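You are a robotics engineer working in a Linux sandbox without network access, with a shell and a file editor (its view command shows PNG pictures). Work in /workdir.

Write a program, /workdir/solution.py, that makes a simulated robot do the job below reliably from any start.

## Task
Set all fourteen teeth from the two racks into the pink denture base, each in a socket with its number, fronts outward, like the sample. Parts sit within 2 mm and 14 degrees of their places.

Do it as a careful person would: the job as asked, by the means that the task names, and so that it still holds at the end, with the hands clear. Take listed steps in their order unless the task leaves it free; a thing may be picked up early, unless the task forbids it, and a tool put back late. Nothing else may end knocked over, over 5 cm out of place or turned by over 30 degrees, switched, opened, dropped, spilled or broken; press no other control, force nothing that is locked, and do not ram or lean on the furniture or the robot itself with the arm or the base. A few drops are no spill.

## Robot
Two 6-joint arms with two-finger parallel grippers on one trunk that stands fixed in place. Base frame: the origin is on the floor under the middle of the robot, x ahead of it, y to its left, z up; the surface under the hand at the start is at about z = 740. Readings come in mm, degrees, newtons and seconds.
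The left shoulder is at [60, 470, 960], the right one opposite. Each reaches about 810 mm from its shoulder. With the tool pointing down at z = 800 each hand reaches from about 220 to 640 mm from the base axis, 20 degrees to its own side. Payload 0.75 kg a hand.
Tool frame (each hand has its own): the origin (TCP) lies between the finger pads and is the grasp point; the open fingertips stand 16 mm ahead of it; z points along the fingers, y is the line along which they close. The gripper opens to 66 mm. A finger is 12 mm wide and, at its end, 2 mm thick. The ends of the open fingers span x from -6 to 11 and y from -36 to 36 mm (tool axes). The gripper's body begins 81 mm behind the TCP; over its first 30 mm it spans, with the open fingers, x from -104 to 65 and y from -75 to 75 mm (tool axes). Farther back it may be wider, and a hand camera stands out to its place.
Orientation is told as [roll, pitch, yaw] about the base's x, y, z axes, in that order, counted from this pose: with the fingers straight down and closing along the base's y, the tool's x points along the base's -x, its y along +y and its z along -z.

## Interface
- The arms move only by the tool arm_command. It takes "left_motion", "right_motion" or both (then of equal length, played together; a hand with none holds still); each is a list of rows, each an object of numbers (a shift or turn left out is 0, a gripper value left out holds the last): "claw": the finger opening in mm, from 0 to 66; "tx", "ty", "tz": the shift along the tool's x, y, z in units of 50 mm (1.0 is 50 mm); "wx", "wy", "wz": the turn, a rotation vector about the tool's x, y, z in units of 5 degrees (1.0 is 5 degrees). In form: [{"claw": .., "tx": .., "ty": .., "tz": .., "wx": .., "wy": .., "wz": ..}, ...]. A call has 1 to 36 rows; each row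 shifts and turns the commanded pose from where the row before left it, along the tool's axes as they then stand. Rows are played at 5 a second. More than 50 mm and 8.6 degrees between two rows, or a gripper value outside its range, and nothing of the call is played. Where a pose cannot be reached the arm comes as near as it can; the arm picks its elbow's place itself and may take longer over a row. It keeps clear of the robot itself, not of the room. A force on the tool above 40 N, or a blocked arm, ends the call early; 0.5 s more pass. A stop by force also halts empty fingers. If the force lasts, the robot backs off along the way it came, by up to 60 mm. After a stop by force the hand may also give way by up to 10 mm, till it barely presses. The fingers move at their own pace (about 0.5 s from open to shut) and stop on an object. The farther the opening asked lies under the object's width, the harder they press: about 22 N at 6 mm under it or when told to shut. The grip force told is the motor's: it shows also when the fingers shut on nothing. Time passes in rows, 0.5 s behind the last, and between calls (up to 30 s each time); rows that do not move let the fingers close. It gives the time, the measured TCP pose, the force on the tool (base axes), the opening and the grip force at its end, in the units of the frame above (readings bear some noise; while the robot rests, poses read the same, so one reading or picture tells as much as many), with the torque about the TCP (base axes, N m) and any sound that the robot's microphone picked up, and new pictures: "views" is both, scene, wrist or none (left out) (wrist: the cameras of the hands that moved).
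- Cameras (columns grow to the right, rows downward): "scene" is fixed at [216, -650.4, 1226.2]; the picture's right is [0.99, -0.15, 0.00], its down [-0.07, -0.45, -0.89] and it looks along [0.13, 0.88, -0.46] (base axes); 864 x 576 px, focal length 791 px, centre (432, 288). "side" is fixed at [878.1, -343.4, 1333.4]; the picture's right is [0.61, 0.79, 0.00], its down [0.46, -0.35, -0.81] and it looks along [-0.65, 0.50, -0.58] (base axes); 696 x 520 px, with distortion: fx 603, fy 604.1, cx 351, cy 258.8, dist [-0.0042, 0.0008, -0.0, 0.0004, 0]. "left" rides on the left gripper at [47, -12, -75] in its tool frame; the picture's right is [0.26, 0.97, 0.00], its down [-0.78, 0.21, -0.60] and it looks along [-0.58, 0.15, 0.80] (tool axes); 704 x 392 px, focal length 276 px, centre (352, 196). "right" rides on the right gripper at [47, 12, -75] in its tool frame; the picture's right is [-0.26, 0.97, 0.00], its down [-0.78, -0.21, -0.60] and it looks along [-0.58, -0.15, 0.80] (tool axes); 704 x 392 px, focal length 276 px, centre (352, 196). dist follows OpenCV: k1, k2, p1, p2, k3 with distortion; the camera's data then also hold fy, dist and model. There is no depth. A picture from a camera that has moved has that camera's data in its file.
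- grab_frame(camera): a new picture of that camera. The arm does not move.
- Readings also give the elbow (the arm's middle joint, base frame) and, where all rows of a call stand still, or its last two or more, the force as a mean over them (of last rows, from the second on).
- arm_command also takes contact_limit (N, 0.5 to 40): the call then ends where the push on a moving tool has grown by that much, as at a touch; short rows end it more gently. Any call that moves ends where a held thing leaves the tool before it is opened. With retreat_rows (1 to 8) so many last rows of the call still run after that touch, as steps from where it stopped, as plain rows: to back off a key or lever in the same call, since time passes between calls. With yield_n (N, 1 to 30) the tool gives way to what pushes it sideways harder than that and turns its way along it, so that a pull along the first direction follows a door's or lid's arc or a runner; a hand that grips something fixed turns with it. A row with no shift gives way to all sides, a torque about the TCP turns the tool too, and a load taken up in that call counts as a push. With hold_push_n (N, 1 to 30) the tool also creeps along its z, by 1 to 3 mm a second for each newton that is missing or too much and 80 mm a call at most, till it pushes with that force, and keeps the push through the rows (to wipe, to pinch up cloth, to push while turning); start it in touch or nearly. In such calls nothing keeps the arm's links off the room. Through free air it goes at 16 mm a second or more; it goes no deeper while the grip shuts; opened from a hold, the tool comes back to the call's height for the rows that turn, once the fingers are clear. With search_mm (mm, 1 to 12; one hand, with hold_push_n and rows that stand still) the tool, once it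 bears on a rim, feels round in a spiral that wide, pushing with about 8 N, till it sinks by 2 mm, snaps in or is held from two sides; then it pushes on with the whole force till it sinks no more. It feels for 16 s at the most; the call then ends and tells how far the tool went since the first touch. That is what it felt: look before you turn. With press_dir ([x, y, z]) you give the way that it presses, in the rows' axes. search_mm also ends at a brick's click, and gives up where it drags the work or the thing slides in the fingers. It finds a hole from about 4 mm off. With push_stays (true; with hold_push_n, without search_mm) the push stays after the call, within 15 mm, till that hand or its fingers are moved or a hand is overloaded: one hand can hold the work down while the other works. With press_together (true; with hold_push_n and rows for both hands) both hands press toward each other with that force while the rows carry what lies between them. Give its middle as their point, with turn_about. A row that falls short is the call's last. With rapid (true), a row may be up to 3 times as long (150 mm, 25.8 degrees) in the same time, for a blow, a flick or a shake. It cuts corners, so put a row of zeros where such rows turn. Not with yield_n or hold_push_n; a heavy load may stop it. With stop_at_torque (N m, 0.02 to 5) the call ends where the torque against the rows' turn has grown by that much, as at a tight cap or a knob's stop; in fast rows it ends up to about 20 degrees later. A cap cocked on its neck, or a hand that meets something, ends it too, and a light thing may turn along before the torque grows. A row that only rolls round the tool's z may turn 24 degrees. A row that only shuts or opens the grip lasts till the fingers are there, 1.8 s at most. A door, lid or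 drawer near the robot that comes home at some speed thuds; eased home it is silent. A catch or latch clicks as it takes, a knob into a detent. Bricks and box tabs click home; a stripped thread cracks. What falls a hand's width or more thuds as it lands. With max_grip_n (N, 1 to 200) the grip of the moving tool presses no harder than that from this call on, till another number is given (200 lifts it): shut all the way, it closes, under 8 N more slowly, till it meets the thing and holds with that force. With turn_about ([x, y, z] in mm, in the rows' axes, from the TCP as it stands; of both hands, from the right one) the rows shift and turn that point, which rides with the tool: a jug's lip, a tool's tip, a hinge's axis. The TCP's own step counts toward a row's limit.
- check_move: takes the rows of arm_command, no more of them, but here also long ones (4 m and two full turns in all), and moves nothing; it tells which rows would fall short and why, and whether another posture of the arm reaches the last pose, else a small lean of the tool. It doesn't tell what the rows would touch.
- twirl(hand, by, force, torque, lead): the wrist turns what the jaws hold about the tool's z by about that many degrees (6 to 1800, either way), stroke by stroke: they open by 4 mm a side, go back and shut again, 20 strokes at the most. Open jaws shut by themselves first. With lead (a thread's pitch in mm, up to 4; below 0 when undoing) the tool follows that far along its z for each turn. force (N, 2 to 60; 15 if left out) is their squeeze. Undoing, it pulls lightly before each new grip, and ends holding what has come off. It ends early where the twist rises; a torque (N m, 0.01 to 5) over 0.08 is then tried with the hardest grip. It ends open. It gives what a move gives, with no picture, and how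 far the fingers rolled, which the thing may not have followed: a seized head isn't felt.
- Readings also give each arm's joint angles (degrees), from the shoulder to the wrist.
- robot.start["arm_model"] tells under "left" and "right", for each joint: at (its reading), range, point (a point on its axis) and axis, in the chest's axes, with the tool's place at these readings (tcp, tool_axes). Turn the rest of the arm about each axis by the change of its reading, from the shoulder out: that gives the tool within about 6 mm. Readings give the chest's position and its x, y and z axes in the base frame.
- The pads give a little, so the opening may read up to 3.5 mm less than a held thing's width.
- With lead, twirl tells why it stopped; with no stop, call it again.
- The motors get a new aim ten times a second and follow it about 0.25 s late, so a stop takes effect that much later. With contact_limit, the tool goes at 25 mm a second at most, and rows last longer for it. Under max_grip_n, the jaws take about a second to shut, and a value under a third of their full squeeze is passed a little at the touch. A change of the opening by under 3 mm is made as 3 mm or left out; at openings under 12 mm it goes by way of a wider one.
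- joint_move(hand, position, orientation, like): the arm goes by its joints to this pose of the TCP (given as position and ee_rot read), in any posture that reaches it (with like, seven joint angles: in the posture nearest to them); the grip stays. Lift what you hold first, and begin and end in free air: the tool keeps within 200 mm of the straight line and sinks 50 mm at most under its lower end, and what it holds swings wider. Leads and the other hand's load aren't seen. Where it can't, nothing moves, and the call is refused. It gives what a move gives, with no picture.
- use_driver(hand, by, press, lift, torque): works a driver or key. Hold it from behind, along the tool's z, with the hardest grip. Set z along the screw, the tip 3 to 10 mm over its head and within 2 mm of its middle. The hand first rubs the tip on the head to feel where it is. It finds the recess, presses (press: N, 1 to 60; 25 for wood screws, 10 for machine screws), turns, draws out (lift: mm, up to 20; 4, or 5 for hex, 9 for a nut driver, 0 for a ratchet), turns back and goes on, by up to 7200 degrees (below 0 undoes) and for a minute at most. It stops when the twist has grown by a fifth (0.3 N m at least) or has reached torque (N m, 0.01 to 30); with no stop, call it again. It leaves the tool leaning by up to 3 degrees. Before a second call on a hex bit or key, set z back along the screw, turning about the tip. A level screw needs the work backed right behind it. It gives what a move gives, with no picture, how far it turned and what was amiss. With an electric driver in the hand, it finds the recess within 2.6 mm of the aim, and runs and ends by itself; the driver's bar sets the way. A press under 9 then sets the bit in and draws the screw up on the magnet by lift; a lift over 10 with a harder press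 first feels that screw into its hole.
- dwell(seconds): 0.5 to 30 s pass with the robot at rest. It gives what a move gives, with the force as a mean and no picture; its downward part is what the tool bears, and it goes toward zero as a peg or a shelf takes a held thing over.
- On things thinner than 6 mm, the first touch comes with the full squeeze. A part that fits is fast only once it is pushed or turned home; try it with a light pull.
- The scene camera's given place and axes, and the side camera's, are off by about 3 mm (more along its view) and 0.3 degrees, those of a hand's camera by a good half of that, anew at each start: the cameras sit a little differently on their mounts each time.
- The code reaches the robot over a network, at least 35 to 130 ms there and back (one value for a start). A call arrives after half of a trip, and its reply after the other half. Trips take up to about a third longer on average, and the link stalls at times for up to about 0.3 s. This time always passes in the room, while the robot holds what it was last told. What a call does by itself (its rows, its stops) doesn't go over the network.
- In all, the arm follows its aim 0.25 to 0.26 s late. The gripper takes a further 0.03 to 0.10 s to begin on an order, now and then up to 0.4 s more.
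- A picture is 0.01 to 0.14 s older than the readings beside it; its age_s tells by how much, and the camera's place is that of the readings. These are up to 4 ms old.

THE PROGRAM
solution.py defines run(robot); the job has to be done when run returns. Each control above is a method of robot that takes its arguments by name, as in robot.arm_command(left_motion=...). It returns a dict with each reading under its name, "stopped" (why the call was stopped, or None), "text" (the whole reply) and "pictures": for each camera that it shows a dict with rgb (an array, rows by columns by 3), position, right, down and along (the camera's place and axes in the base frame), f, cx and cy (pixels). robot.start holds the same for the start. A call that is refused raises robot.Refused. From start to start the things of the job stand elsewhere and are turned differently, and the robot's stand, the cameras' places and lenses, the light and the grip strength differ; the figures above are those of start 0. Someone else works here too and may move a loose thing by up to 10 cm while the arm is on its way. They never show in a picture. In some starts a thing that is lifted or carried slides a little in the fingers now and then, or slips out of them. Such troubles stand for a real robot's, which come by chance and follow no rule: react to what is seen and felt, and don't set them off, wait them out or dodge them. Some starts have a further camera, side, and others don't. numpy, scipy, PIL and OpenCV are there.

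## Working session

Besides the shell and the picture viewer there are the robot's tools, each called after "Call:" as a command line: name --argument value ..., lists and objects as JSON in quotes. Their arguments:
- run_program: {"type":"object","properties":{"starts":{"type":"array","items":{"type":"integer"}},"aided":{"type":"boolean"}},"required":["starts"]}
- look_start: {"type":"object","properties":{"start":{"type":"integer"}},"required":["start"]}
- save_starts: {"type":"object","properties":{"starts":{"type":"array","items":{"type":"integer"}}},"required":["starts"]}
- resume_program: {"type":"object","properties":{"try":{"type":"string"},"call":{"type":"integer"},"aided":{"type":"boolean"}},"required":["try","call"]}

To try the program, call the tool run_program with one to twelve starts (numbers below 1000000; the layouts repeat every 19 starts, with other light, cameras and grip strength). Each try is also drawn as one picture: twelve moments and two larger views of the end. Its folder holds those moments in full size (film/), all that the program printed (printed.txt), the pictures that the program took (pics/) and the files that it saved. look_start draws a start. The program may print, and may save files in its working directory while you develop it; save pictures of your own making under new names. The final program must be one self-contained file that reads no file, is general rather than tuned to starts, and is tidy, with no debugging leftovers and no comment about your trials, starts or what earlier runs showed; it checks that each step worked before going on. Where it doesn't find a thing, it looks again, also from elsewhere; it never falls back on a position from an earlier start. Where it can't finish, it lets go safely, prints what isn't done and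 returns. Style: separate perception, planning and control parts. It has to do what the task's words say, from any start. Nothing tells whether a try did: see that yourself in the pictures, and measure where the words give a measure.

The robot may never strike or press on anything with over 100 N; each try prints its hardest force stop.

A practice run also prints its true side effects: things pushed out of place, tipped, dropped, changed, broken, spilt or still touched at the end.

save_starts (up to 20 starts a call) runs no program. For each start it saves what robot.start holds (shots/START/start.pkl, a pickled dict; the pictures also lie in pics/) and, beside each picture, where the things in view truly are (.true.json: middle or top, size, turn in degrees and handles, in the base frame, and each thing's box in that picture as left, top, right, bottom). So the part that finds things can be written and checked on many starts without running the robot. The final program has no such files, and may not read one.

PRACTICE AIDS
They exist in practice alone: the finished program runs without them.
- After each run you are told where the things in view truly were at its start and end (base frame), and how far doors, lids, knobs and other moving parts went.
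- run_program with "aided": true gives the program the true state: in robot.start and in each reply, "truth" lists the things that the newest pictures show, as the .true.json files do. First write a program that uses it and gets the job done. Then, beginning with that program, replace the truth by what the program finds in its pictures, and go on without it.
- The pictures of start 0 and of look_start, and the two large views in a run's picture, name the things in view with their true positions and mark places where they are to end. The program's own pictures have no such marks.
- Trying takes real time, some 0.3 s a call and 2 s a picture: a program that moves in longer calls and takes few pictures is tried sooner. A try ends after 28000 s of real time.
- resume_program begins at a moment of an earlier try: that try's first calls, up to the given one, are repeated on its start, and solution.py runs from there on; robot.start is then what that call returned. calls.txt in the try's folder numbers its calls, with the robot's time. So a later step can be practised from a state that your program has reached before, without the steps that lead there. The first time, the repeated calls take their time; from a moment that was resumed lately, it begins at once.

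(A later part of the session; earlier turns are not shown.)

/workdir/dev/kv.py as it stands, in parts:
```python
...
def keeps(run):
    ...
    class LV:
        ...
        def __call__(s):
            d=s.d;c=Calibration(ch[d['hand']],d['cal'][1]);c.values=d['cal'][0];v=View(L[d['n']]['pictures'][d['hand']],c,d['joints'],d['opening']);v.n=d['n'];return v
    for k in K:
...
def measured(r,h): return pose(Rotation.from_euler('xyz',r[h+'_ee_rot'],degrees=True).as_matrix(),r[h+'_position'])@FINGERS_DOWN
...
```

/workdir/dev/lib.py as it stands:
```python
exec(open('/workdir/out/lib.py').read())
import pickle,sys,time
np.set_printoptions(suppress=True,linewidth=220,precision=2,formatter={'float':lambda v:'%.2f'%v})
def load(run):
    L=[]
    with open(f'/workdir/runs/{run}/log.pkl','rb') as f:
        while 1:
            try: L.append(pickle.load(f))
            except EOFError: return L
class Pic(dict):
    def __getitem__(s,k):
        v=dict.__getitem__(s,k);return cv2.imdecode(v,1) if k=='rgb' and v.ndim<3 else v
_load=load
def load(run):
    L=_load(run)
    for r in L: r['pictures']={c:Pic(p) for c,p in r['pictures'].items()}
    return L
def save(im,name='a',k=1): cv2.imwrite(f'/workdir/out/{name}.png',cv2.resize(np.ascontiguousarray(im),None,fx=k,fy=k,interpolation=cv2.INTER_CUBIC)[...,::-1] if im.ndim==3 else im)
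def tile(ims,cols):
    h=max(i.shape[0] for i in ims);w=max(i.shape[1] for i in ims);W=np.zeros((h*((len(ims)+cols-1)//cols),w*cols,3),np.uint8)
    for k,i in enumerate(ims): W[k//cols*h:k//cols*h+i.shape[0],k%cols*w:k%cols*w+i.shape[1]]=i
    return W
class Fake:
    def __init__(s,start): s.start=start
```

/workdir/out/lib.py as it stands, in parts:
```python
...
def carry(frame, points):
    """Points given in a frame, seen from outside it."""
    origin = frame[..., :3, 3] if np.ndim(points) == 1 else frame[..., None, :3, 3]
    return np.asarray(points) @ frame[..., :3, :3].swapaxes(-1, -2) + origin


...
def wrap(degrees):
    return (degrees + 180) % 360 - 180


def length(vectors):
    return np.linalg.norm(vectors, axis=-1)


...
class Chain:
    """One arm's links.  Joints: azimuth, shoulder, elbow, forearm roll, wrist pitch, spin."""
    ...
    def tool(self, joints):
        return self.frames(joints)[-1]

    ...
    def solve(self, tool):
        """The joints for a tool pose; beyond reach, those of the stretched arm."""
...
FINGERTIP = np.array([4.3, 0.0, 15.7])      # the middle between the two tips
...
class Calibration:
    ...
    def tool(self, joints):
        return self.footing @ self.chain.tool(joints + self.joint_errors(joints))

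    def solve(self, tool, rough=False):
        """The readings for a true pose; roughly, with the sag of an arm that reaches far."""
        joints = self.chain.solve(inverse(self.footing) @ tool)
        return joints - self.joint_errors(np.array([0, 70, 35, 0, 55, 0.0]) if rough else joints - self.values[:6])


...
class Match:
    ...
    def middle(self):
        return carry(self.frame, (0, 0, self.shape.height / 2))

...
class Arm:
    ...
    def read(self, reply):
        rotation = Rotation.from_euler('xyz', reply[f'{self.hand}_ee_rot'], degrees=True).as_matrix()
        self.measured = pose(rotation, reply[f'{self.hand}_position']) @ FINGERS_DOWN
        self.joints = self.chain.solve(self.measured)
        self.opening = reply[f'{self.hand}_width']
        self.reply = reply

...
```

View /workdir/runs/012_start12/film.png

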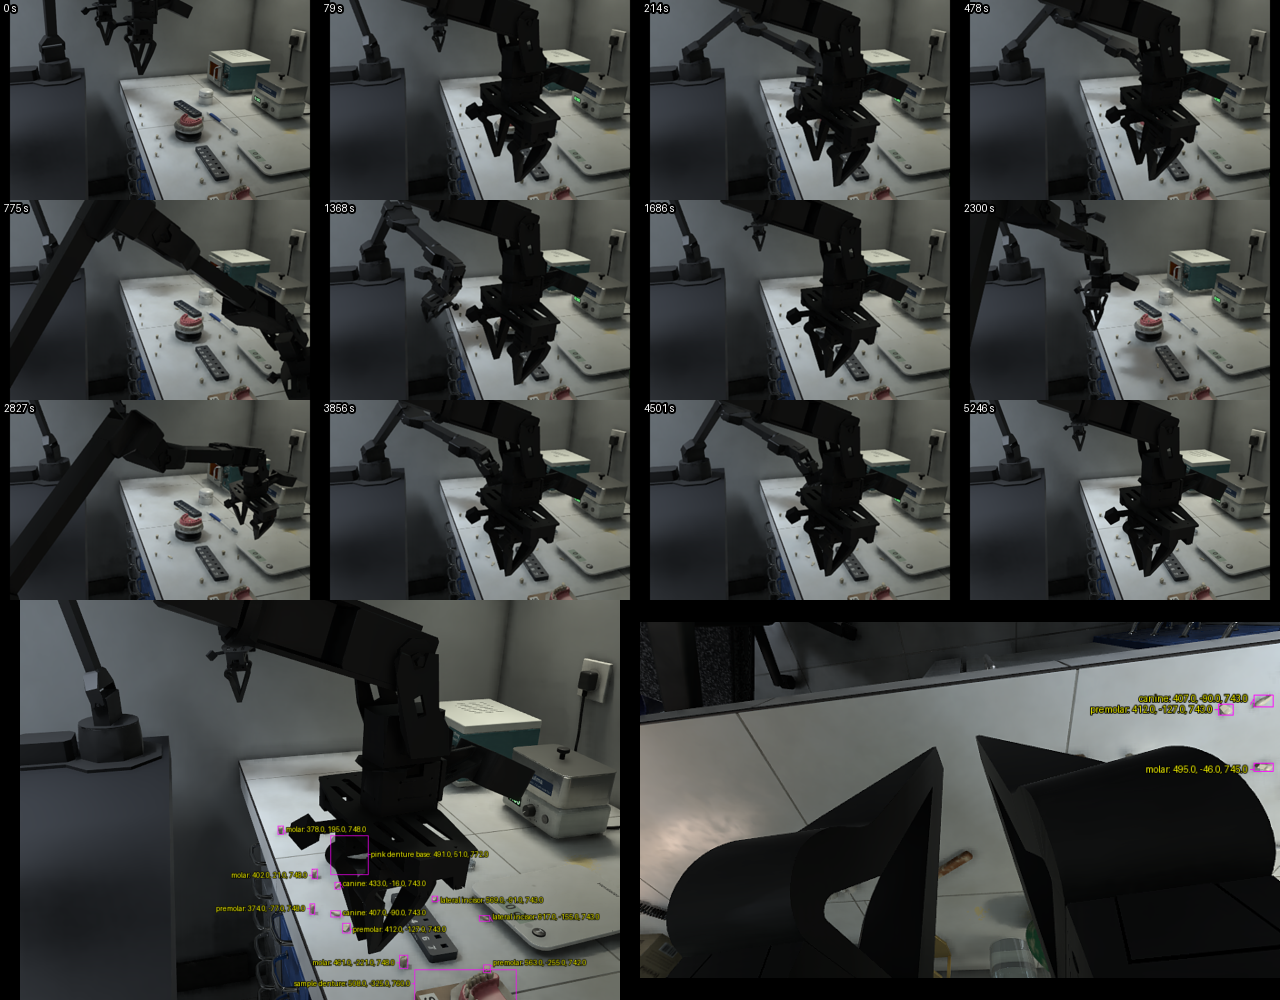

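```bash
cd /workdir; tail -n +17 runs/012_start12/out.txt | grep -v Recovering | cut -c1-170 | head -60
```

```text
#73 t334 examined premolar [561.3 -249.8 746.9] yaw 137 tilt 0 3 u 0.12 lead 1.99 [561.2 -249.7 748.3] | TRUE premola d[-1.3 3.8 1.1] yaw -42 tilt 0
#76 t347 examined molar [462.1 -224.2 745.2] yaw 92 tilt 90 3 u 0.34 lead 1.04 [461.8 -223.2 747.6] | TRUE molar d[-1.1 3.2 2.8] yaw 19 tilt 0
#77 t359 examined molar [461.5 -223.6 747.1] yaw 17 tilt 0 4 u 0.13 lead 1.44 [461.9 -223.4 747.5] | TRUE molar d[-0.5 2.6 0.9] yaw 19 tilt 0
#80 t379 examined lateral incisor [510.8 -91.8 748.1] yaw 49 tilt 0 3 u 0.85 lead 1.06 [509.9 -93.0 752.3] | TRUE molar d[64.2 -27.2 -0.1] yaw 84 tilt 0
#83 t391 examined molar [576.4 -122.8 747.3] yaw 82 tilt 0 3 u 0.12 lead 1.57 [576.8 -122.4 747.8] | TRUE molar d[-1.4 3.8 0.7] yaw 84 tilt 0
#86 t404 examined lateral incisor [608.0 -155.0 747.6] yaw -170 tilt 0 3 u 0.11 lead 1.79 [608.2 -154.6 748.4] | TRUE lateral d[-2.0 3.0 0.4] yaw -170 tilt 0
#89 t416 examined premolar [608.4 -33.9 748.6] yaw 29 tilt 0 3 u 0.09 lead 2.24 [608.9 -33.5 749.2] | TRUE premola d[-2.4 3.9 -0.6] yaw 27 tilt 0
#94 t434 examined lateral incisor [605.5 101.5 751.0] yaw -18 tilt 0 3 u 0.29 lead 1.17 [603.7 101.9 754.5] | TRUE central d[-3.5 3.5 -2.0] yaw -25 tilt 0
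#95 t447 examined lateral incisor [605.5 101.9 751.1] yaw -20 tilt 0 4 u 0.28 lead 1.22 [603.9 101.9 754.6] | TRUE central d[-3.5 3.1 -2.1] yaw -25 tilt 0
#96 t462 examined canine [606.3 103.1 750.5] yaw -11 tilt 0 5 u 0.32 lead 1.00 [604.0 102.3 754.7] | TRUE central d[-4.3 1.9 -1.5] yaw -25 tilt 0
#97 t478 examined canine [605.8 102.6 751.6] yaw -13 tilt 0 6 u 0.26 lead 1.52 [603.9 102.4 754.6] | TRUE central d[-3.8 2.4 -2.6] yaw -25 tilt 0
#100 t507 examined premolar [541.4 221.8 747.2] yaw 40 tilt 0 3 u 0.45 lead 1.10 [541.0 220.5 748.2] | TRUE central d[-4.4 1.2 -4.2] yaw -118 tilt 108
#101 t514 examined premolar [541.9 221.7 747.5] yaw 38 tilt 0 4 u 0.40 lead 1.12 [541.5 220.3 747.7] | TRUE central d[-4.9 1.3 -4.5] yaw -118 tilt 108
#102 t523 examined canine [540.7 219.6 744.8] yaw 155 tilt 80 5 u 0.36 lead 1.03 [541.5 220.4 747.6] | TRUE central d[-3.7 3.4 -1.8] yaw -118 tilt 108
#103 t544 examined premolar [542.3 220.6 747.5] yaw 49 tilt 0 6 u 0.50 lead 1.10 [541.3 219.8 748.8] | TRUE central d[-5.3 2.4 -4.5] yaw -118 tilt 108
#108 t565 examined lateral incisor [510.0 -152.5 748.8] yaw -43 tilt 0 3 u 0.63 lead 1.05 [509.5 -152.8 752.6] | TRUE canine d[-37.0 -4.5 0.2] yaw 68 tilt 0
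#114 t585 examined molar [657.2 -548.6 744.3] yaw 125 tilt 80 3 u 0.28 lead 1.03 [656.5 -547.2 744.7] | TRUE premola d[-97.2 302.6 3.7] yaw -42 tilt 0
#115 t596 examined molar [657.1 -548.4 744.3] yaw 130 tilt 78 4 u 0.30 lead 1.02 [656.0 -546.6 744.5] | TRUE premola d[-97.1 302.4 3.7] yaw -42 tilt 0
#116 t610 examined molar [656.9 -547.9 744.2] yaw 136 tilt 78 5 u 0.30 lead 1.02 [655.9 -546.6 744.5] | TRUE premola d[-96.9 301.9 3.8] yaw -42 tilt 0
#117 t628 examined molar [657.0 -548.0 744.8] yaw 131 tilt 79 6 u 0.30 lead 1.02 [655.9 -546.7 744.8] | TRUE premola d[-97.0 302.0 3.2] yaw -42 tilt 0
#120 t652 examined molar [661.6 -569.1 743.9] yaw -174 tilt 89 3 u 0.28 lead 1.05 [662.5 -567.8 744.4] | TRUE premola d[-101.6 323.1 4.1] yaw -42 tilt 0
#121 t665 examined molar [661.3 -569.0 744.6] yaw -61 tilt 93 4 u 0.27 lead 1.00 [663.0 -568.1 744.3] | TRUE premola d[-101.3 323.0 3.4] yaw -42 tilt 0
#122 t680 examined molar [661.0 -568.9 744.8] yaw -60 tilt 98 5 u 0.26 lead 1.01 [663.0 -568.1 744.3] | TRUE premola d[-101.0 322.9 3.2] yaw -42 tilt 0
#123 t696 examined premolar [660.3 -569.1 744.0] yaw 180 tilt 86 6 u 0.26 lead 1.10 [663.1 -568.1 743.9] | TRUE premola d[-100.3 323.1 4.0] yaw -42 tilt 0
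#137 t747 examined lateral incisor [557.8 257.6 753.0] yaw 11 tilt 75 3 u 0.60 lead 1.05 [555.6 259.8 755.9] | TRUE central d[-20.8 -34.6 -10.0] yaw -118 tilt 108
#148 t784 examined premolar [617.7 -442.0 750.4] yaw 67 tilt 0 3 u 0.44 lead 1.09 [618.5 -439.3 748.9] | TRUE premola d[-57.7 196.0 -2.4] yaw -42 tilt 0
#149 t792 examined premolar [617.8 -441.2 750.1] yaw 91 tilt 0 4 u 0.44 lead 1.07 [618.6 -440.4 748.3] | TRUE premola d[-57.8 195.2 -2.1] yaw -42 tilt 0
#150 t802 examined premolar [617.2 -440.4 749.0] yaw 108 tilt 0 5 u 0.54 lead 1.04 [618.8 -440.6 748.7] | TRUE premola d[-57.2 194.4 -1.0] yaw -42 tilt 0
#164 t847 examined premolar [540.8 220.7 747.9] yaw 73 tilt 0 3 u 0.43 lead 1.12 [541.3 219.8 748.0] | TRUE central d[-3.8 2.3 -4.9] yaw -118 tilt 108
#165 t854 examined premolar [541.3 220.0 747.4] yaw 68 tilt 0 4 u 0.39 lead 1.15 [541.6 219.8 747.7] | TRUE central d[-4.3 3.0 -4.4] yaw -118 tilt 108
#166 t861 examined central incisor [540.6 220.1 745.4] yaw -36 tilt 80 5 u 0.34 lead 1.02 [541.2 219.8 747.7] | TRUE central d[-3.6 2.9 -2.4] yaw -118 tilt 108
#167 t879 examined premolar [542.1 221.3 747.5] yaw 53 tilt 0 6 u 0.47 lead 1.09 [541.5 220.1 748.8] | TRUE central d[-5.1 1.7 -4.5] yaw -118 tilt 108
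#167 t879 base [514.4 11.8 804.5] -53.224085515931506 missing ['central incisor', 'central incisor', 'molar']
#168 t894 sight 118 [-0.5 -1.0 -0.7 0.0 -0.0 0.2]
#169 t897 sight 130 [-0.2 -1.6 -0.8 0.0 0.0 0.1]
#170 t899 sight 132 [-0.2 -0.7 -0.6 0.1 -0.0 0.2]
#180 t923 examined premolar [576.2 183.4 747.9] yaw 156 tilt 0 3 u 0.63 lead 1.06 [575.6 182.5 752.5] | TRUE central d[-39.2 39.6 -4.9] yaw -118 tilt 108
#183 t937 examined premolar [401.1 282.4 748.7] yaw 85 tilt 0 3 u 0.11 lead 1.68 [401.3 282.8 750.6] | TRUE premola d[-5.1 1.6 -0.7] yaw 82 tilt 0
#186 t949 examined lateral incisor [561.9 240.3 751.4] yaw 99 tilt 83 3 u 0.48 lead 1.07 [559.4 241.2 753.6] | TRUE central d[-24.9 -17.3 -8.4] yaw -118 tilt 108
#187 t959 examined lateral incisor [557.4 239.8 751.7] yaw -62 tilt 88 4 u 0.48 lead 1.03 [559.5 241.2 753.5] | TRUE central d[-20.4 -16.8 -8.7] yaw -118 tilt 108
#188 t974 examined lateral incisor [561.5 242.1 751.6] yaw 116 tilt 79 5 u 0.48 lead 1.02 [559.4 241.5 753.8] | TRUE central d[-24.5 -19.1 -8.6] yaw -118 tilt 108
#189 t991 examined lateral incisor [561.7 240.8 751.9] yaw 89 tilt 82 6 u 0.49 lead 1.04 [559.3 241.5 753.7] | TRUE central d[-24.7 -17.8 -8.9] yaw -118 tilt 108
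#192 t1016 examined canine [566.5 221.1 751.9] yaw 13 tilt 72 3 u 0.52 lead 1.01 [564.8 221.7 753.2] | TRUE central d[-29.5 1.9 -8.9] yaw -118 tilt 108
#195 t1033 examined lateral incisor [570.8 201.3 751.9] yaw 101 tilt 73 3 u 0.46 lead 1.04 [569.4 202.6 753.9] | TRUE central d[-33.8 21.7 -8.9] yaw -118 tilt 108
#196 t1044 examined lateral incisor [570.5 200.9 750.9] yaw 100 tilt 77 4 u 0.55 lead 1.00 [569.6 202.2 753.4] | TRUE central d[-33.5 22.1 -7.9] yaw -118 tilt 108
#220 t1117 examined canine [646.8 -523.3 745.7] yaw 22 tilt 100 3 u 0.31 lead 1.02 [647.0 -521.3 744.2] | TRUE premola d[-86.8 277.3 2.3] yaw -42 tilt 0
#221 t1130 examined canine [646.6 -522.7 744.3] yaw 108 tilt 101 4 u 0.42 lead 1.00 [645.1 -520.0 746.8] | TRUE premola d[-86.6 276.7 3.7] yaw -42 tilt 0
#222 t1149 examined canine [648.0 -519.5 743.4] yaw -73 tilt 78 5 u 0.51 lead 1.02 [645.4 -519.6 746.6] | TRUE premola d[-88.0 273.5 4.6] yaw -42 tilt 0
#222 t1149 ----- canine [605.4 101.8 748.8] for 3 left left lean 28 skew 0 rolling w 6.9
#226 t1176 confirm u 0.21 [0.0 -0.2 -0.0 0.0 0.0 -0.8]
#232 t1184 settled [0.5 0.5]
#233 t1184 confirm u 0.22 [-0.2 -0.2 -0.0 0.0 0.0 -1.8]
#235 t1187 in hand u 0.18 [-0.9 -0.4 -0.1 6.2 8.7 5.1] tip [0.3 -0.8 -0.9] w 4.8 tilt 10 | TRUE central d[-3.2 4.0 -1.0] yaw -16 tilt 3
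#236 t1192 in hand u 0.10 [0.1 0.1 0.7 -1.3 -6.5 3.0] tip [-0.8 0.6 1.3] w 4.5 tilt 31 | TRUE central d[-2.8 2.8 0.3] yaw -128 tilt 28
#236 t1192 sight 166 [-0.0 -1.0 -0.6 0.0 -0.0 -0.0]
#238 t1196 hover 145 [0.0 -0.6 0.5 0.0 -0.0 -0.1] [0.6 0.7 15.6]
#252 t1213 sunk [1.1 0.3] [1.5 -0.7 2.9] -> [0.0 0.4 -4.2] room 6.3 4.5
#254 t1214 released [0.1 0.3 -4.1]
#256 t1218 sight 111 [-0.3 -1.6 -1.0 0.0 0.0 -0.1]
#257 t1220 sight 122 [-0.7 -1.0 -0.1 0.0 -0.0 0.3]
```

```bash
cd /workdir; cat > dev/sm.sh <<'EOF'
#!/bin/bash
# sm.sh run from to : condensed log
awk -v a=${2:-0} -v b=${3:-99999} '{n=substr($1,2)+0; if ($1 ~ /^#/ && n>=a && n<=b) print}' /workdir/runs/$1/out.txt | grep -v ' sight \| STOP \|confirm u 0.[01]\|settled \[0.[0-9] 0' | sed -E 's/ t[0-9]+ / /; s/ \(the readings.*//; s/stopped in row//; s/ incisor//; s/\| TRUE/|/; s/-0\.0/0/g; s/ 0\.0/ 0/g; s/\[0\.0/[0/g; s/the force on the tool passed its limit at//' | cut -c1-${W:-150}
EOF
chmod +x dev/sm.sh; dev/sm.sh 012_start12 256 700 | grep -v 'examined.*u 0.[3-9]' | head -90
```

```text
#257 seat 3 left u 0.40 [-1.1 -0.4 1.4 -4.4 6.7 1.7] | central d[-3.4 3.1 1.9] yaw -104 tilt 6
#257 TROUBLE the tooth does not sit right in socket 3 left
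#352 ----- lateral [373.6 116.5 748.1] for 2 right right lean 28 skew 0  w 5.4
#357 confirm u 0.23 [0.7 -0.6 0 0 0 -0.9]
#359 in hand u 07 [-1.6 -0.3 -0.3 0.6 -0.9 1.0] tip [-1.8 -0.3 -0.2] w 3.8 tilt 1 | lateral d[-5.3 1.3 0.1] yaw -41 tilt 1
#360 in hand u 05 [-0.2 -0.2 0 -0.3 1.3 2.0] tip [0 0.1 -0.1] w 3.8 tilt 7 | lateral d[-5.0 2.8 0.9] yaw -26 tilt 7
#362 hover 153 [0.5 -0.5 -0.3 0 0 0] [0.6 0.9 17.1]
#369 sunk [0.3 1.3] [0.4 0.7 4.5] -> [-0.3 -1.2 -0.9] room 8.9 3.8
#374 sunk [0 0.5] [0.4 0.6 2.7] -> [-0.3 0 -1.2] room 8.9 3.8
#383 sunk [0.3 0.6] [1.6 0.6 3.8] -> [0.9 -0.4 -1.6] room 8.9 3.8
#391 sunk [0.3 1.2] [0.8 1.4 4.4] -> [0.1 0.7 -1.5] room 8.9 3.8
#397 sunk [0.1 0.8] [-0.8 0.9 4.0] -> [-1.5 0.2 -1.6] room 8.9 3.8
#399 sunk [0.3 1.2] [2.3 1.3 4.4] -> [0.6 0.8 -3.6] room 8.9 3.8
#401 released [1.5 1.7 -0.2]
#404 seat 2 right u 0.27 [-0.6 0.3 0.5 1.5 1.2 1.5] | lateral d[-3.5 3.1 -0.1] yaw -20 tilt 0
#404 ----- premolar [660.3 -569.1 744.0] for 5 right right lean -56 skew 5  w 8.2
#406 confirm u 0.39 [3.3 0.6 0 0 0 0.3]
#417 settled [2.7 5.1]
#418 confirm u 0.39 [1.9 -0.3 0 0 0 -3.1]
#418 TROUBLE the fingers could not be brought round the premolar
#424 seat 2 right u 0.25 [-0.2 -0.3 0.6 -1.7 0.9 2.1] | lateral d[-3.5 3.1 -0.1] yaw -20 tilt 0
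#449 ----- premolar [665.6 -568.8 744.0] for 5 right right lean 56 skew 5  w 8.2
#453 confirm u 0.40 [-0.2 0.4 0 0 0 4.7]
#464 settled [2.3 5.6]
#465 confirm u 0.36 [3.7 -0.6 0 0 0 4.2]
#465 TROUBLE the fingers could not be brought round the premolar
#471 seat 2 right u 0.23 [-0.2 -0.1 0.3 -0.8 1.7 0.9] | lateral d[-3.5 3.1 -0.1] yaw -20 tilt 0
#502 ----- canine [401.3 -36.2 748.8] for 3 right right lean 34 skew 0 rolling w 6.9
#506 confirm u 0.51 [0.2 0 0 0 0 0]
#506 TROUBLE the canine is no longer where it was
#512 seat 2 right u 0.24 [-0.3 -0.2 0.4 -1.2 2.5 0.2] | lateral d[-3.5 3.1 -0.1] yaw -20 tilt 0
#522 examined canine [436.1 -18.6 744.1] yaw 127 tilt 82 3 u 0.20 lead 1.18 [436.0 -18.3 743.6] | canine d[-3.1 2.6 -1.1] yaw 134 tilt 81
#523 examined canine [435.8 -18.5 743.9] yaw 128 tilt 81 4 u 0.17 lead 1.30 [436.3 -18.2 743.3] | canine d[-2.8 2.5 -0.9] yaw 134 tilt 81
#600 ----- canine [473.6 -160.3 748.8] for 3 right right lean 34 skew 0 rolling w 6.9
#604 confirm u 0.91 [3.3 -0.3 0 0 0 -2.3]
#604 TROUBLE the canine is no longer where it was
#610 seat 2 right u 0.22 [0 -0.2 0.3 -1.0 1.3 0.3] | lateral d[-3.5 3.1 -0.1] yaw -21 tilt 0
#620 examined canine [481.4 -155.1 743.6] yaw 146 tilt 81 3 u 0.14 lead 1.41 [481.8 -154.7 742.8] | canine d[-1.4 4.1 -0.6] yaw 158 tilt 83
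#642 ----- canine [481.4 -155.1 743.6] for 3 right right lean 81 skew 14  w 6.6
#651 TROUBLE the right arm stopped:  3 (right hand):  46 N
#657 seat 2 right u 0.25 [-0.1 -0.2 0.5 -1.1 0 0.5] | lateral d[-3.5 3.1 -0.1] yaw -21 tilt 0
#673 ----- canine [479.5 -155.7 743.6] for 3 right right lean -81 skew 14  w 6.6
#677 confirm u 0.20 [-2.6 0.1 0 0 0 1.8]
#688 settled [0.7 1.2]
#691 in hand u 0.10 [-1.5 0 0.3 12.5 1.3 7.3] tip [-1.4 -1.8 0.4] w 5.1 tilt 82 | canine d[-1.5 3.3 -0.4] yaw 155 tilt 82
#691 put down [430.1 -97.5 742.3] yaw 29 tilt 81
#697 down [427.8 -96.9 741.1] tilt 81.7
```

```bash
cd /workdir; sed -i 's/; s\/-0\\.0\/0\/g; s\/ 0\\.0\/ 0\/g; s\/\\\[0\\.0\/\[0\/g//' dev/sm.sh; cat dev/sm.sh | tail -1; cat > dev/h2.py <<'EOF'
exec(open('/workdir/dev/kv.py').read())
L=load(sys.argv[1]);lim=int(sys.argv[2]) if len(sys.argv)>2 else 9999
print(L[0]['truth'][0] if 0 else [ (k,v) for k,v in L[0]['truth'][1].items()])
last={}
for n,r in enumerate(L[:lim]):
    for t in r.get('truth') or []:
        key=t.get('id',t['name']);
EOF
python3 dev/h2.py 012_start12
```

```text
awk -v a=${2:-0} -v b=${3:-99999} '{n=substr($1,2)+0; if ($1 ~ /^#/ && n>=a && n<=b) print}' /workdir/runs/$1/out.txt | grep -v ' sight \| STOP \|confirm u 0.[01]\|settled \[0.[0-9] 0' | sed -E 's/ t[0-9]+ / /; s/ \(the readings.*//; s/stopped in row//; s/ incisor//; s/\| TRUE/|/; s/the force on the tool passed its limit at//' | cut -c1-${W:-150}
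[('name', 'central incisor'), ('centre', [537.0, 223.0, 743.0]), ('size', [7.0, 6.0, 17.0]), ('yaw', -118.0), ('tilt', 108), ('foot_top_z', [737.0, 748.0])]
```

```bash
cd /workdir; cat > dev/h2.py <<'EOF'
exec(open('/workdir/dev/kv.py').read())
L=load(sys.argv[1]);lo,lim=(int(sys.argv[2]),int(sys.argv[3])) if len(sys.argv)>2 else (0,9999)
known=[]  # [name,centre,yaw,tilt,lastseen]
for n,r in enumerate(L[:lim]):
    tips=[carry(measured(r,h),FINGERTIP) for h in('left','right') if h+'_position' in r]
    for t in r.get('truth') or []:
        c=np.array(t['centre'])
        if any(length(c-p)<22 for p in tips) and c[2]>752: continue
        same=[k for k in known if k[0]==t['name'] and length(k[1]-c)<2.1 and abs(k[3]-t['tilt'])<8 and abs(wrap(k[2]-t['yaw']))<10]
        if same: same[0][4]=n;continue
        old=sorted([k for k in known if k[0]==t['name']],key=lambda k:length(k[1]-c))
        if n>max(lo,45) and old: print(n,t['name'],c.astype(int),int(t['yaw']),t['tilt'],'| nearest',old[0][1].astype(int),int(old[0][2]),old[0][3],'last seen',old[0][4])
        known.append([t['name'],c,t['yaw'],t['tilt'],n])
EOF
python3 dev/h2.py 012_start12 0 2400 | head -40
```

```text
Traceback (most recent call last):
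  File "/workdir/dev/h2.py", line 13, in <module>
    known.append([t['name'],c,t['yaw'],t['tilt'],n])
                              ~^^^^^^^
KeyError: 'yaw'
```

```bash
cd /workdir; sed -i "s/        c=np.array(t\['centre'\])/        c=np.array(t['centre']);t.setdefault('yaw',0);t.setdefault('tilt',0)/" dev/h2.py; python3 dev/h2.py 012_start12 0 2400 | head -36; tail -n +17 runs/012_start12/out.txt | awk '{n=substr($1,2)+0; if (n>=492 && n<=506) print}' | cut -c1-150
```

```text
214 plaster mixing bowl [ 718 -376  781] -90 1 | nearest [ 720 -375  783] -90 0 last seen 213
217 plaster mixing bowl [ 718 -374  784] -90 3 | nearest [ 720 -375  783] -90 0 last seen 213
253 central incisor [488  19 809] -95 6 | nearest [602 105 749] -25 0 last seen 234
358 lateral incisor [370 118 748] -41 1 | nearest [370 118 748] -27 0 last seen 357
400 lateral incisor [501  -8 810] -5 2 | nearest [ 606 -152  748] -170 0 last seen 399
402 lateral incisor [501  -7 805] -20 0 | nearest [501  -8 810] -5 2 last seen 400
407 plaster spatula [ 655 -523  745] -68 3 | nearest [ 651 -522  745] -70 0 last seen 406
453 plaster spatula [ 656 -521  745] -70 3 | nearest [ 655 -523  745] -68 3 last seen 418
454 plaster spatula [ 659 -522  745] -67 3 | nearest [ 656 -521  745] -70 3 last seen 453
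466 plaster spatula [ 652 -520  745] -70 0 | nearest [ 651 -522  745] -70 0 last seen 452
470 central incisor [487  19 807] -104 1 | nearest [488  19 809] -95 6 last seen 469
479 plaster mixing bowl [ 717 -382  780] -90 2 | nearest [ 718 -376  781] -90 1 last seen 216
480 plaster mixing bowl [ 724 -409  783] -146 12 | nearest [ 717 -382  780] -90 2 last seen 479
481 plaster mixing bowl [ 719 -393  779] -147 3 | nearest [ 717 -382  780] -90 2 last seen 479
486 plaster mixing bowl [ 802 -308  788] -107 72 | nearest [ 720 -375  783] -90 0 last seen 213
487 plaster mixing bowl [ 816 -308  789] -61 65 | nearest [ 802 -308  788] -107 72 last seen 486
506 canine [433 -16 743] 134 81 | nearest [399 -33 749] 118 0 last seen 505
515 kitchen scale tare button [ 659 -224  759] 0 0 | nearest [ 654 -225  759] 0 0 last seen 474
604 canine [ 480 -151  743] 158 83 | nearest [ 473 -157  749] 68 0 last seen 603
621 plaster mixing bowl [ 834 -305  788] -32 56 | nearest [ 816 -308  789] -61 65 last seen 487
622 plaster mixing bowl [ 831 -307  788] -37 56 | nearest [ 834 -305  788] -32 56 last seen 621
623 plaster mixing bowl [ 839 -309  788] -21 53 | nearest [ 834 -305  788] -32 56 last seen 621
629 plaster mixing bowl [ 844 -300  788] -6 56 | nearest [ 839 -309  788] -21 53 last seen 623
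646 canine [ 478 -152  743] 161 83 | nearest [ 480 -151  743] 158 83 last seen 645
677 canine [ 474 -152  743] 162 81 | nearest [ 478 -152  743] 161 83 last seen 676
690 canine [ 477 -154  743] 154 81 | nearest [ 478 -152  743] 161 83 last seen 676
693 canine [ 429 -100  745] 43 82 | nearest [ 474 -152  743] 162 81 last seen 689
698 canine [428 -99 743] 43 81 | nearest [ 429 -100  745] 43 82 last seen 697
699 canine [ 424 -102  743] 41 83 | nearest [428 -99 743] 43 81 last seen 698
718 canine [ 420 -105  743] 36 83 | nearest [ 424 -102  743] 41 83 last seen 717
718 tooth rack [ 517 -152  746] -91 0 | nearest [ 520 -150  746] -90 0 last seen 717
723 lateral incisor [511   8 798] 172 87 | nearest [501  -7 805] -20 0 last seen 720
778 canine [ 414 -104  743] 30 83 | nearest [ 420 -105  743] 36 83 last seen 777
866 canine [413 -94 743] 28 81 | nearest [ 414 -104  743] 30 83 last seen 865
923 canine [416 -92 743] 37 83 | nearest [413 -94 743] 28 81 last seen 922
938 canine [407 -90 743] -78 81 | nearest [413 -94 743] 28 81 last seen 922
#502 t1779 ----- canine [401.3 -36.2 748.8] for 3 right right lean 34 skew 0 rolling w 6.9
#506 t1790 confirm u 0.51 [0.2 0.0 -0.0 0.0 0.0 -0.0]
#506 t1790 TROUBLE the canine is no longer where it was
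```

```bash
cd /workdir; sed -i "s/    for t in r.get('truth') or \[\]:/    for t in (r.get('truth') or []) if r['pictures'] else []:/" dev/h2.py; python3 dev/h2.py 012_start12 0 800 | grep -v 'bowl\|spatula' | head; sed -n '500,507p;600,605p' runs/012_start12/calls.txt; cat > dev/h3.py <<'EOF'
exec(open('/workdir/dev/kv.py').read())
L=load(sys.argv[1]);ims=[]
for n in map(int,sys.argv[2:]):
    for c,p in L[n]['pictures'].items():
        im=np.ascontiguousarray(p['rgb']);im=np.clip(im*(200/np.percentile(im,90)),0,255).astype(np.uint8);cv2.putText(im,str(n),(4,14),0,.5,(0,255,0),1);ims.append(im)
save(tile(ims,2))
EOF
python3 dev/h3.py 012_start12 506 604 ; python3 - <<'EOF'
exec(open('/workdir/dev/kv.py').read())
L=load('012_start12');st=L[0];ch={h:Chain(st['arm_model'][h],np.array(st['chest position'])) for h in('left','right')}
for n in list(range(499,507))+list(range(598,605)):
    r=L[n];print(n,r['call'],list(r['kw'])[:1],list(r['pictures']),'L',carry(measured(r,'left'),FINGERTIP).round(),'R',carry(measured(r,'right'),FINGERTIP).round(),ch['right'].solve(measured(r,'right')).round(),r['right_width'])
EOF
```

```text
253 central incisor [488  19 809] -95 6 | nearest [602 105 749] -25 0 last seen 233
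400 lateral incisor [501  -8 810] -5 2 | nearest [ 606 -152  748] -170 0 last seen 362
403 lateral incisor [501  -7 805] -20 0 | nearest [501  -8 810] -5 2 last seen 400
470 central incisor [487  19 807] -104 1 | nearest [488  19 809] -95 6 last seen 469
506 canine [433 -16 743] 134 81 | nearest [399 -33 749] 118 0 last seen 502
515 kitchen scale tare button [ 659 -224  759] 0 0 | nearest [ 654 -225  759] 0 0 last seen 474
604 canine [ 480 -151  743] 158 83 | nearest [ 473 -157  749] 68 0 last seen 600
646 canine [ 478 -152  743] 161 83 | nearest [ 480 -151  743] 158 83 last seen 642
677 canine [ 474 -152  743] 162 81 | nearest [ 478 -152  743] 161 83 last seen 673
700 canine [ 424 -102  743] 41 83 | nearest [ 474 -152  743] 162 81 last seen 689
500 1774.2 s arm_command
501 1777.2 s arm_command
502 1779.2 s arm_command
503 1784.0 s arm_command
504 1784.8 s joint_move
505 1788.1 s arm_command
506 1789.5 s arm_command
507 1791.7 s arm_command
600 2090.4 s arm_command
601 2095.6 s arm_command
602 2096.4 s joint_move
603 2099.4 s arm_command
604 2100.8 s arm_command
605 2102.8 s arm_command
499 arm_command ['left_motion'] ['left'] L [483.00 62.00 875.00] R [335.00 -421.00 953.00] [10.00 1.00 108.00 -0.00 72.00 -0.00] 39.7
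500 arm_command ['left_motion'] ['left'] L [469.00 35.00 809.00] R [335.00 -421.00 953.00] [10.00 1.00 108.00 -0.00 72.00 -0.00] 39.7
501 arm_command ['left_motion'] ['left'] L [482.00 45.00 821.00] R [335.00 -421.00 953.00] [10.00 1.00 108.00 -0.00 72.00 -0.00] 39.7
502 arm_command ['left_motion'] ['left'] L [490.00 36.00 818.00] R [335.00 -421.00 953.00] [10.00 1.00 108.00 -0.00 72.00 -0.00] 39.7
503 arm_command ['left_motion'] [] L [337.00 420.00 960.00] R [335.00 -421.00 953.00] [10.00 1.00 108.00 -0.00 72.00 -0.00] 39.7
504 joint_move ['hand'] [] L [337.00 420.00 958.00] R [335.00 -421.00 953.00] [10.00 1.00 108.00 -0.00 72.00 -0.00] 39.7
505 arm_command ['right_motion'] [] L [336.00 420.00 957.00] R [391.00 -38.00 773.00] [40.00 58.00 66.00 42.00 56.00 -100.00] 14.7
506 arm_command ['right_motion'] ['right'] L [336.00 420.00 957.00] R [392.00 -38.00 747.00] [40.00 61.00 66.00 44.00 53.00 -103.00] 14.4
598 arm_command ['left_motion'] ['left'] L [293.00 226.00 804.00] R [335.00 -421.00 953.00] [10.00 1.00 108.00 -0.00 72.00 0.00] 39.7
599 arm_command ['left_motion'] ['left'] L [298.00 219.00 809.00] R [335.00 -421.00 953.00] [10.00 1.00 108.00 -0.00 72.00 0.00] 39.7
600 arm_command ['left_motion'] ['left'] L [292.00 214.00 811.00] R [335.00 -421.00 953.00] [10.00 1.00 108.00 -0.00 72.00 0.00] 39.7
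601 arm_command ['left_motion'] [] L [337.00 420.00 961.00] R [335.00 -421.00 953.00] [10.00 1.00 108.00 -0.00 72.00 0.00] 39.7
602 joint_move ['hand'] [] L [337.00 420.00 958.00] R [335.00 -421.00 953.00] [10.00 1.00 108.00 -0.00 72.00 0.00] 39.7
603 arm_command ['right_motion'] [] L [336.00 420.00 958.00] R [465.00 -161.00 773.00] [29.00 45.00 92.00 52.00 27.00 -85.00] 14.7
604 arm_command ['right_motion'] ['right'] L [336.00 421.00 958.00] R [467.00 -162.00 745.00] [29.00 49.00 92.00 60.00 25.00 -94.00] 14.7
```

View /workdir/out/a.png

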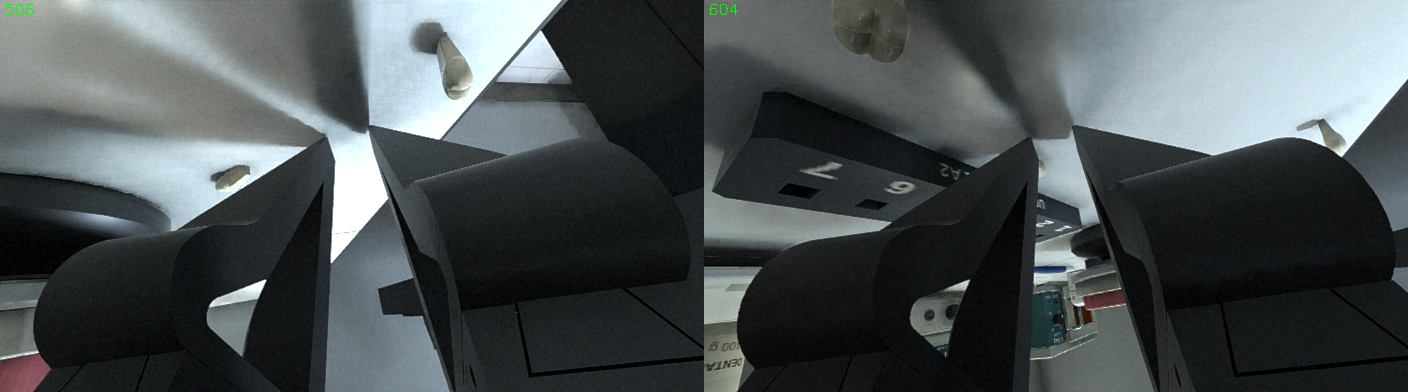

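```bash
cd /workdir; cat > dev/h4.py <<'EOF'
exec(open('/workdir/dev/kv.py').read())
L,K,ch=keeps(sys.argv[1]);lim=int(sys.argv[2])
for k in K:
    if k['tag']=='confirm' and k['n']<lim:
        v=k['v'][0]();h=k['views'][0]['hand'];n=k['n'];c=v.calibration
        prev=c.tool(ch[h].solve(measured(L[n-1],h)))
        print(n,h,'tooth',k['m'].middle.round(),'tip',carry(v.tool,FINGERTIP).round(),'before',carry(prev,FINGERTIP).round(),'raw',carry(measured(L[n],h),FINGERTIP).round(),v.joints.round(),len(L[n]['kw'].get(h+'_motion',[])),L[n]['call'])
print(c.values)
EOF
python3 dev/h4.py 012_start12 700
```

```text
226 left tooth [605.00 102.00 749.00] tip [608.00 100.00 765.00] before [607.00 102.00 799.00] raw [607.00 111.00 762.00] [-36.00 71.00 40.00 13.00 46.00 -33.00] 6 arm_commandTraceback (most recent call last):
  File "/workdir/dev/h4.py", line 7, in <module>
    print(n,h,'tooth',k['m'].middle.round(),'tip',carry(v.tool,FINGERTIP).round(),'before',carry(prev,FINGERTIP).round(),'raw',carry(measured(L[n],h),FINGERTIP).round(),v.joints.round(),len(L[n]['kw'].get(h+'_motion',[])),L[n]['call'])
                                                                                                                                     ~~~~~~~~^^^^^^^^
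  File "<string>", line 17, in measured
KeyError: 'left_ee_rot'
```

```bash
cd /workdir; sed -i "s/    if k\['tag'\]=='confirm' and k\['n'\]<lim:/    if k['tag']=='confirm' and k['n']<lim and L[k['n']]['call']!='grab_frame':/" dev/h4.py; python3 dev/h4.py 012_start12 700;python3 dev/h4.py 012_start14 700;python3 dev/h4.py 012_start0 700
```

```text
226 left tooth [605.00 102.00 749.00] tip [608.00 100.00 765.00] before [607.00 102.00 799.00] raw [607.00 111.00 762.00] [-36.00 71.00 40.00 13.00 46.00 -33.00] 6 arm_command
354 right tooth [374.00 118.00 748.00] tip [374.00 118.00 768.00] before [374.00 117.00 801.00] raw [367.00 122.00 769.00] [67.00 73.00 34.00 -18.00 49.00 40.00] 6 arm_command
406 right tooth [664.00 -569.00 744.00] tip [659.00 -569.00 757.00] before [659.00 -569.00 790.00] raw [662.00 -566.00 756.00] [-12.00 59.00 66.00 21.00 27.00 -35.00] 5 arm_command
453 right tooth [665.00 -568.00 744.00] tip [662.00 -568.00 751.00] before [659.00 -569.00 774.00] raw [665.00 -565.00 749.00] [-12.00 60.00 68.00 19.00 25.00 149.00] 4 arm_command
506 right tooth [402.00 -36.00 749.00] tip [393.00 -43.00 745.00] before [392.00 -44.00 771.00] raw [392.00 -38.00 747.00] [40.00 61.00 66.00 44.00 53.00 -103.00] 4 arm_command
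604 right tooth [477.00 -161.00 749.00] tip [466.00 -164.00 745.00] before [464.00 -164.00 772.00] raw [467.00 -162.00 745.00] [29.00 49.00 92.00 60.00 25.00 -94.00] 4 arm_command
646 right tooth [479.00 -156.00 744.00] tip [477.00 -161.00 742.00] before [474.00 -157.00 764.00] raw [475.00 -155.00 742.00] [37.00 62.00 58.00 1.00 62.00 -35.00] 4 arm_command
677 right tooth [477.00 -156.00 744.00] tip [476.00 -159.00 742.00] before [471.00 -155.00 765.00] raw [474.00 -153.00 742.00] [37.00 60.00 61.00 1.00 60.00 144.00] 5 arm_command
[-0.27 0.28 0.19 -1.02 0.55 2.43 -0.17 -0.03 0.64 -0.32 1.25 1.78 2.59 -0.29 -0.12 -0.28 -0.99 1.69 -0.12 0.16 0.36]
90 right tooth [542.00 -19.00 748.00] tip [544.00 -18.00 769.00] before [543.00 -18.00 802.00] raw [547.00 -14.00 764.00] [37.00 74.00 35.00 29.00 48.00 -63.00] 6 arm_command
109 left tooth [522.00 28.00 748.00] tip [524.00 27.00 771.00] before [524.00 27.00 802.00] raw [530.00 16.00 773.00] [-47.00 71.00 36.00 14.00 52.00 -47.00] 6 arm_command
252 right tooth [467.00 -41.00 749.00] tip [467.00 -40.00 766.00] before [470.00 -39.00 800.00] raw [474.00 -34.00 764.00] [47.00 68.00 40.00 -1.00 61.00 -14.00] 6 arm_command
284 right tooth [502.00 -166.00 748.00] tip [503.00 -165.00 765.00] before [502.00 -165.00 796.00] raw [511.00 -161.00 762.00] [35.00 62.00 53.00 -3.00 63.00 23.00] 5 arm_command
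304 right tooth [509.00 -110.00 748.00] tip [509.00 -110.00 765.00] before [508.00 -110.00 799.00] raw [515.00 -106.00 761.00] [35.00 64.00 51.00 11.00 56.00 -64.00] 5 arm_command
325 left tooth [489.00 20.00 748.00] tip [488.00 21.00 766.00] before [489.00 21.00 801.00] raw [497.00 13.00 766.00] [-41.00 72.00 35.00 -21.00 59.00 60.00] 5 arm_command
351 left tooth [338.00 94.00 748.00] tip [337.00 94.00 761.00] before [338.00 93.00 795.00] raw [349.00 92.00 760.00] [-44.00 43.00 97.00 -47.00 28.00 85.00] 5 arm_command
369 left tooth [382.00 135.00 748.00] tip [380.00 134.00 761.00] before [381.00 135.00 794.00] raw [390.00 127.00 758.00] [-35.00 56.00 72.00 -29.00 64.00 119.00] 5 arm_command
390 left tooth [381.00 137.00 748.00] tip [380.00 136.00 762.00] before [381.00 137.00 795.00] raw [388.00 128.00 757.00] [-40.00 64.00 54.00 -16.00 83.00 144.00] 5 arm_command
410 left tooth [479.00 53.00 748.00] tip [480.00 53.00 763.00] before [480.00 52.00 799.00] raw [488.00 43.00 763.00] [-46.00 69.00 40.00 4.00 61.00 -33.00] 6 arm_command
433 left tooth [465.00 22.00 749.00] tip [464.00 23.00 762.00] before [466.00 21.00 802.00] raw [471.00 13.00 762.00] [-50.00 75.00 27.00 7.00 70.00 -61.00] 6 arm_command
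473 left tooth [548.00 69.00 748.00] tip [548.00 68.00 766.00] before [546.00 69.00 796.00] raw [557.00 62.00 768.00] [-35.00 71.00 38.00 -18.00 53.00 44.00] 5 arm_command
502 right tooth [407.00 -114.00 748.00] tip [407.00 -114.00 763.00] before [407.00 -114.00 795.00] raw [411.00 -111.00 758.00] [38.00 47.00 88.00 38.00 33.00 -86.00] 5 arm_command
531 right tooth [365.00 -153.00 748.00] tip [364.00 -154.00 762.00] before [364.00 -153.00 796.00] raw [371.00 -145.00 761.00] [48.00 42.00 93.00 -8.00 35.00 21.00] 5 arm_command
563 left tooth [528.00 256.00 748.00] tip [527.00 257.00 763.00] before [528.00 257.00 796.00] raw [537.00 249.00 761.00] [-27.00 59.00 58.00 6.00 64.00 -137.00] 5 arm_command
644 left tooth [517.00 175.00 748.00] tip [517.00 175.00 762.00] before [518.00 175.00 796.00] raw [526.00 166.00 761.00] [-35.00 66.00 46.00 7.00 70.00 -131.00] 5 arm_command
675 right tooth [371.00 -209.00 748.00] tip [370.00 -208.00 761.00] before [371.00 -210.00 794.00] raw [377.00 -200.00 761.00] [43.00 38.00 100.00 -10.00 33.00 34.00] 5 arm_command
[-0.82 -0.49 0.66 3.25 1.92 0.16 -0.08 -0.44 -0.50 0.11 0.95 -2.21 1.56 -0.04 0.31 -0.51 -0.12 0.37 -0.12 0.17 0.27]
81 left tooth [605.00 57.00 749.00] tip [605.00 55.00 767.00] before [605.00 56.00 800.00] raw [606.00 56.00 765.00] [-38.00 72.00 40.00 4.00 35.00 -8.00] 6 arm_command
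213 right tooth [362.00 -132.00 748.00] tip [362.00 -131.00 764.00] before [362.00 -133.00 797.00] raw [362.00 -129.00 762.00] [46.00 45.00 87.00 8.00 44.00 -68.00] 5 arm_command
343 left tooth [471.00 37.00 748.00] tip [471.00 38.00 761.00] before [472.00 36.00 797.00] raw [472.00 38.00 759.00] [-49.00 66.00 47.00 10.00 56.00 -41.00] 5 arm_command
405 right tooth [471.00 -171.00 748.00] tip [468.00 -172.00 761.00] before [470.00 -172.00 797.00] raw [468.00 -169.00 759.00] [33.00 50.00 79.00 13.00 40.00 -51.00] 5 arm_command
470 left tooth [378.00 210.00 748.00] tip [374.00 215.00 757.00] before [375.00 215.00 788.00] raw [375.00 214.00 756.00] [-42.00 43.00 92.00 9.00 49.00 -119.00] 5 arm_command
514 left tooth [378.00 166.00 748.00] tip [373.00 170.00 755.00] before [373.00 168.00 787.00] raw [374.00 169.00 754.00] [-40.00 47.00 86.00 -11.00 50.00 104.00] 4 arm_command
557 left tooth [381.00 217.00 743.00] tip [375.00 222.00 746.00] before [375.00 222.00 780.00] raw [377.00 221.00 745.00] [-37.00 38.00 105.00 -3.00 26.00 8.00] 5 arm_command
597 left tooth [381.00 217.00 743.00] tip [376.00 221.00 745.00] before [377.00 216.00 780.00] raw [378.00 220.00 744.00] [-37.00 39.00 105.00 -3.00 25.00 6.00] 5 arm_command
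628 left tooth [381.00 217.00 743.00] tip [373.00 225.00 745.00] before [373.00 221.00 779.00] raw [374.00 223.00 744.00] [-38.00 49.00 84.00 1.00 59.00 3.00] 5 arm_command
655 left tooth [428.00 117.00 748.00] tip [424.00 120.00 747.00] before [425.00 119.00 784.00] raw [425.00 120.00 746.00] [-46.00 55.00 71.00 8.00 51.00 -57.00] 4 arm_command
[-0.21 -0.45 0.50 0.52 -0.24 0.77 -0.01 -0.32 -0.18 -0.09 -0.37 0.10 1.38 0.21 0.21 1.27 -0.17 -3.33 -0.25 -0.01 -0.10]
```

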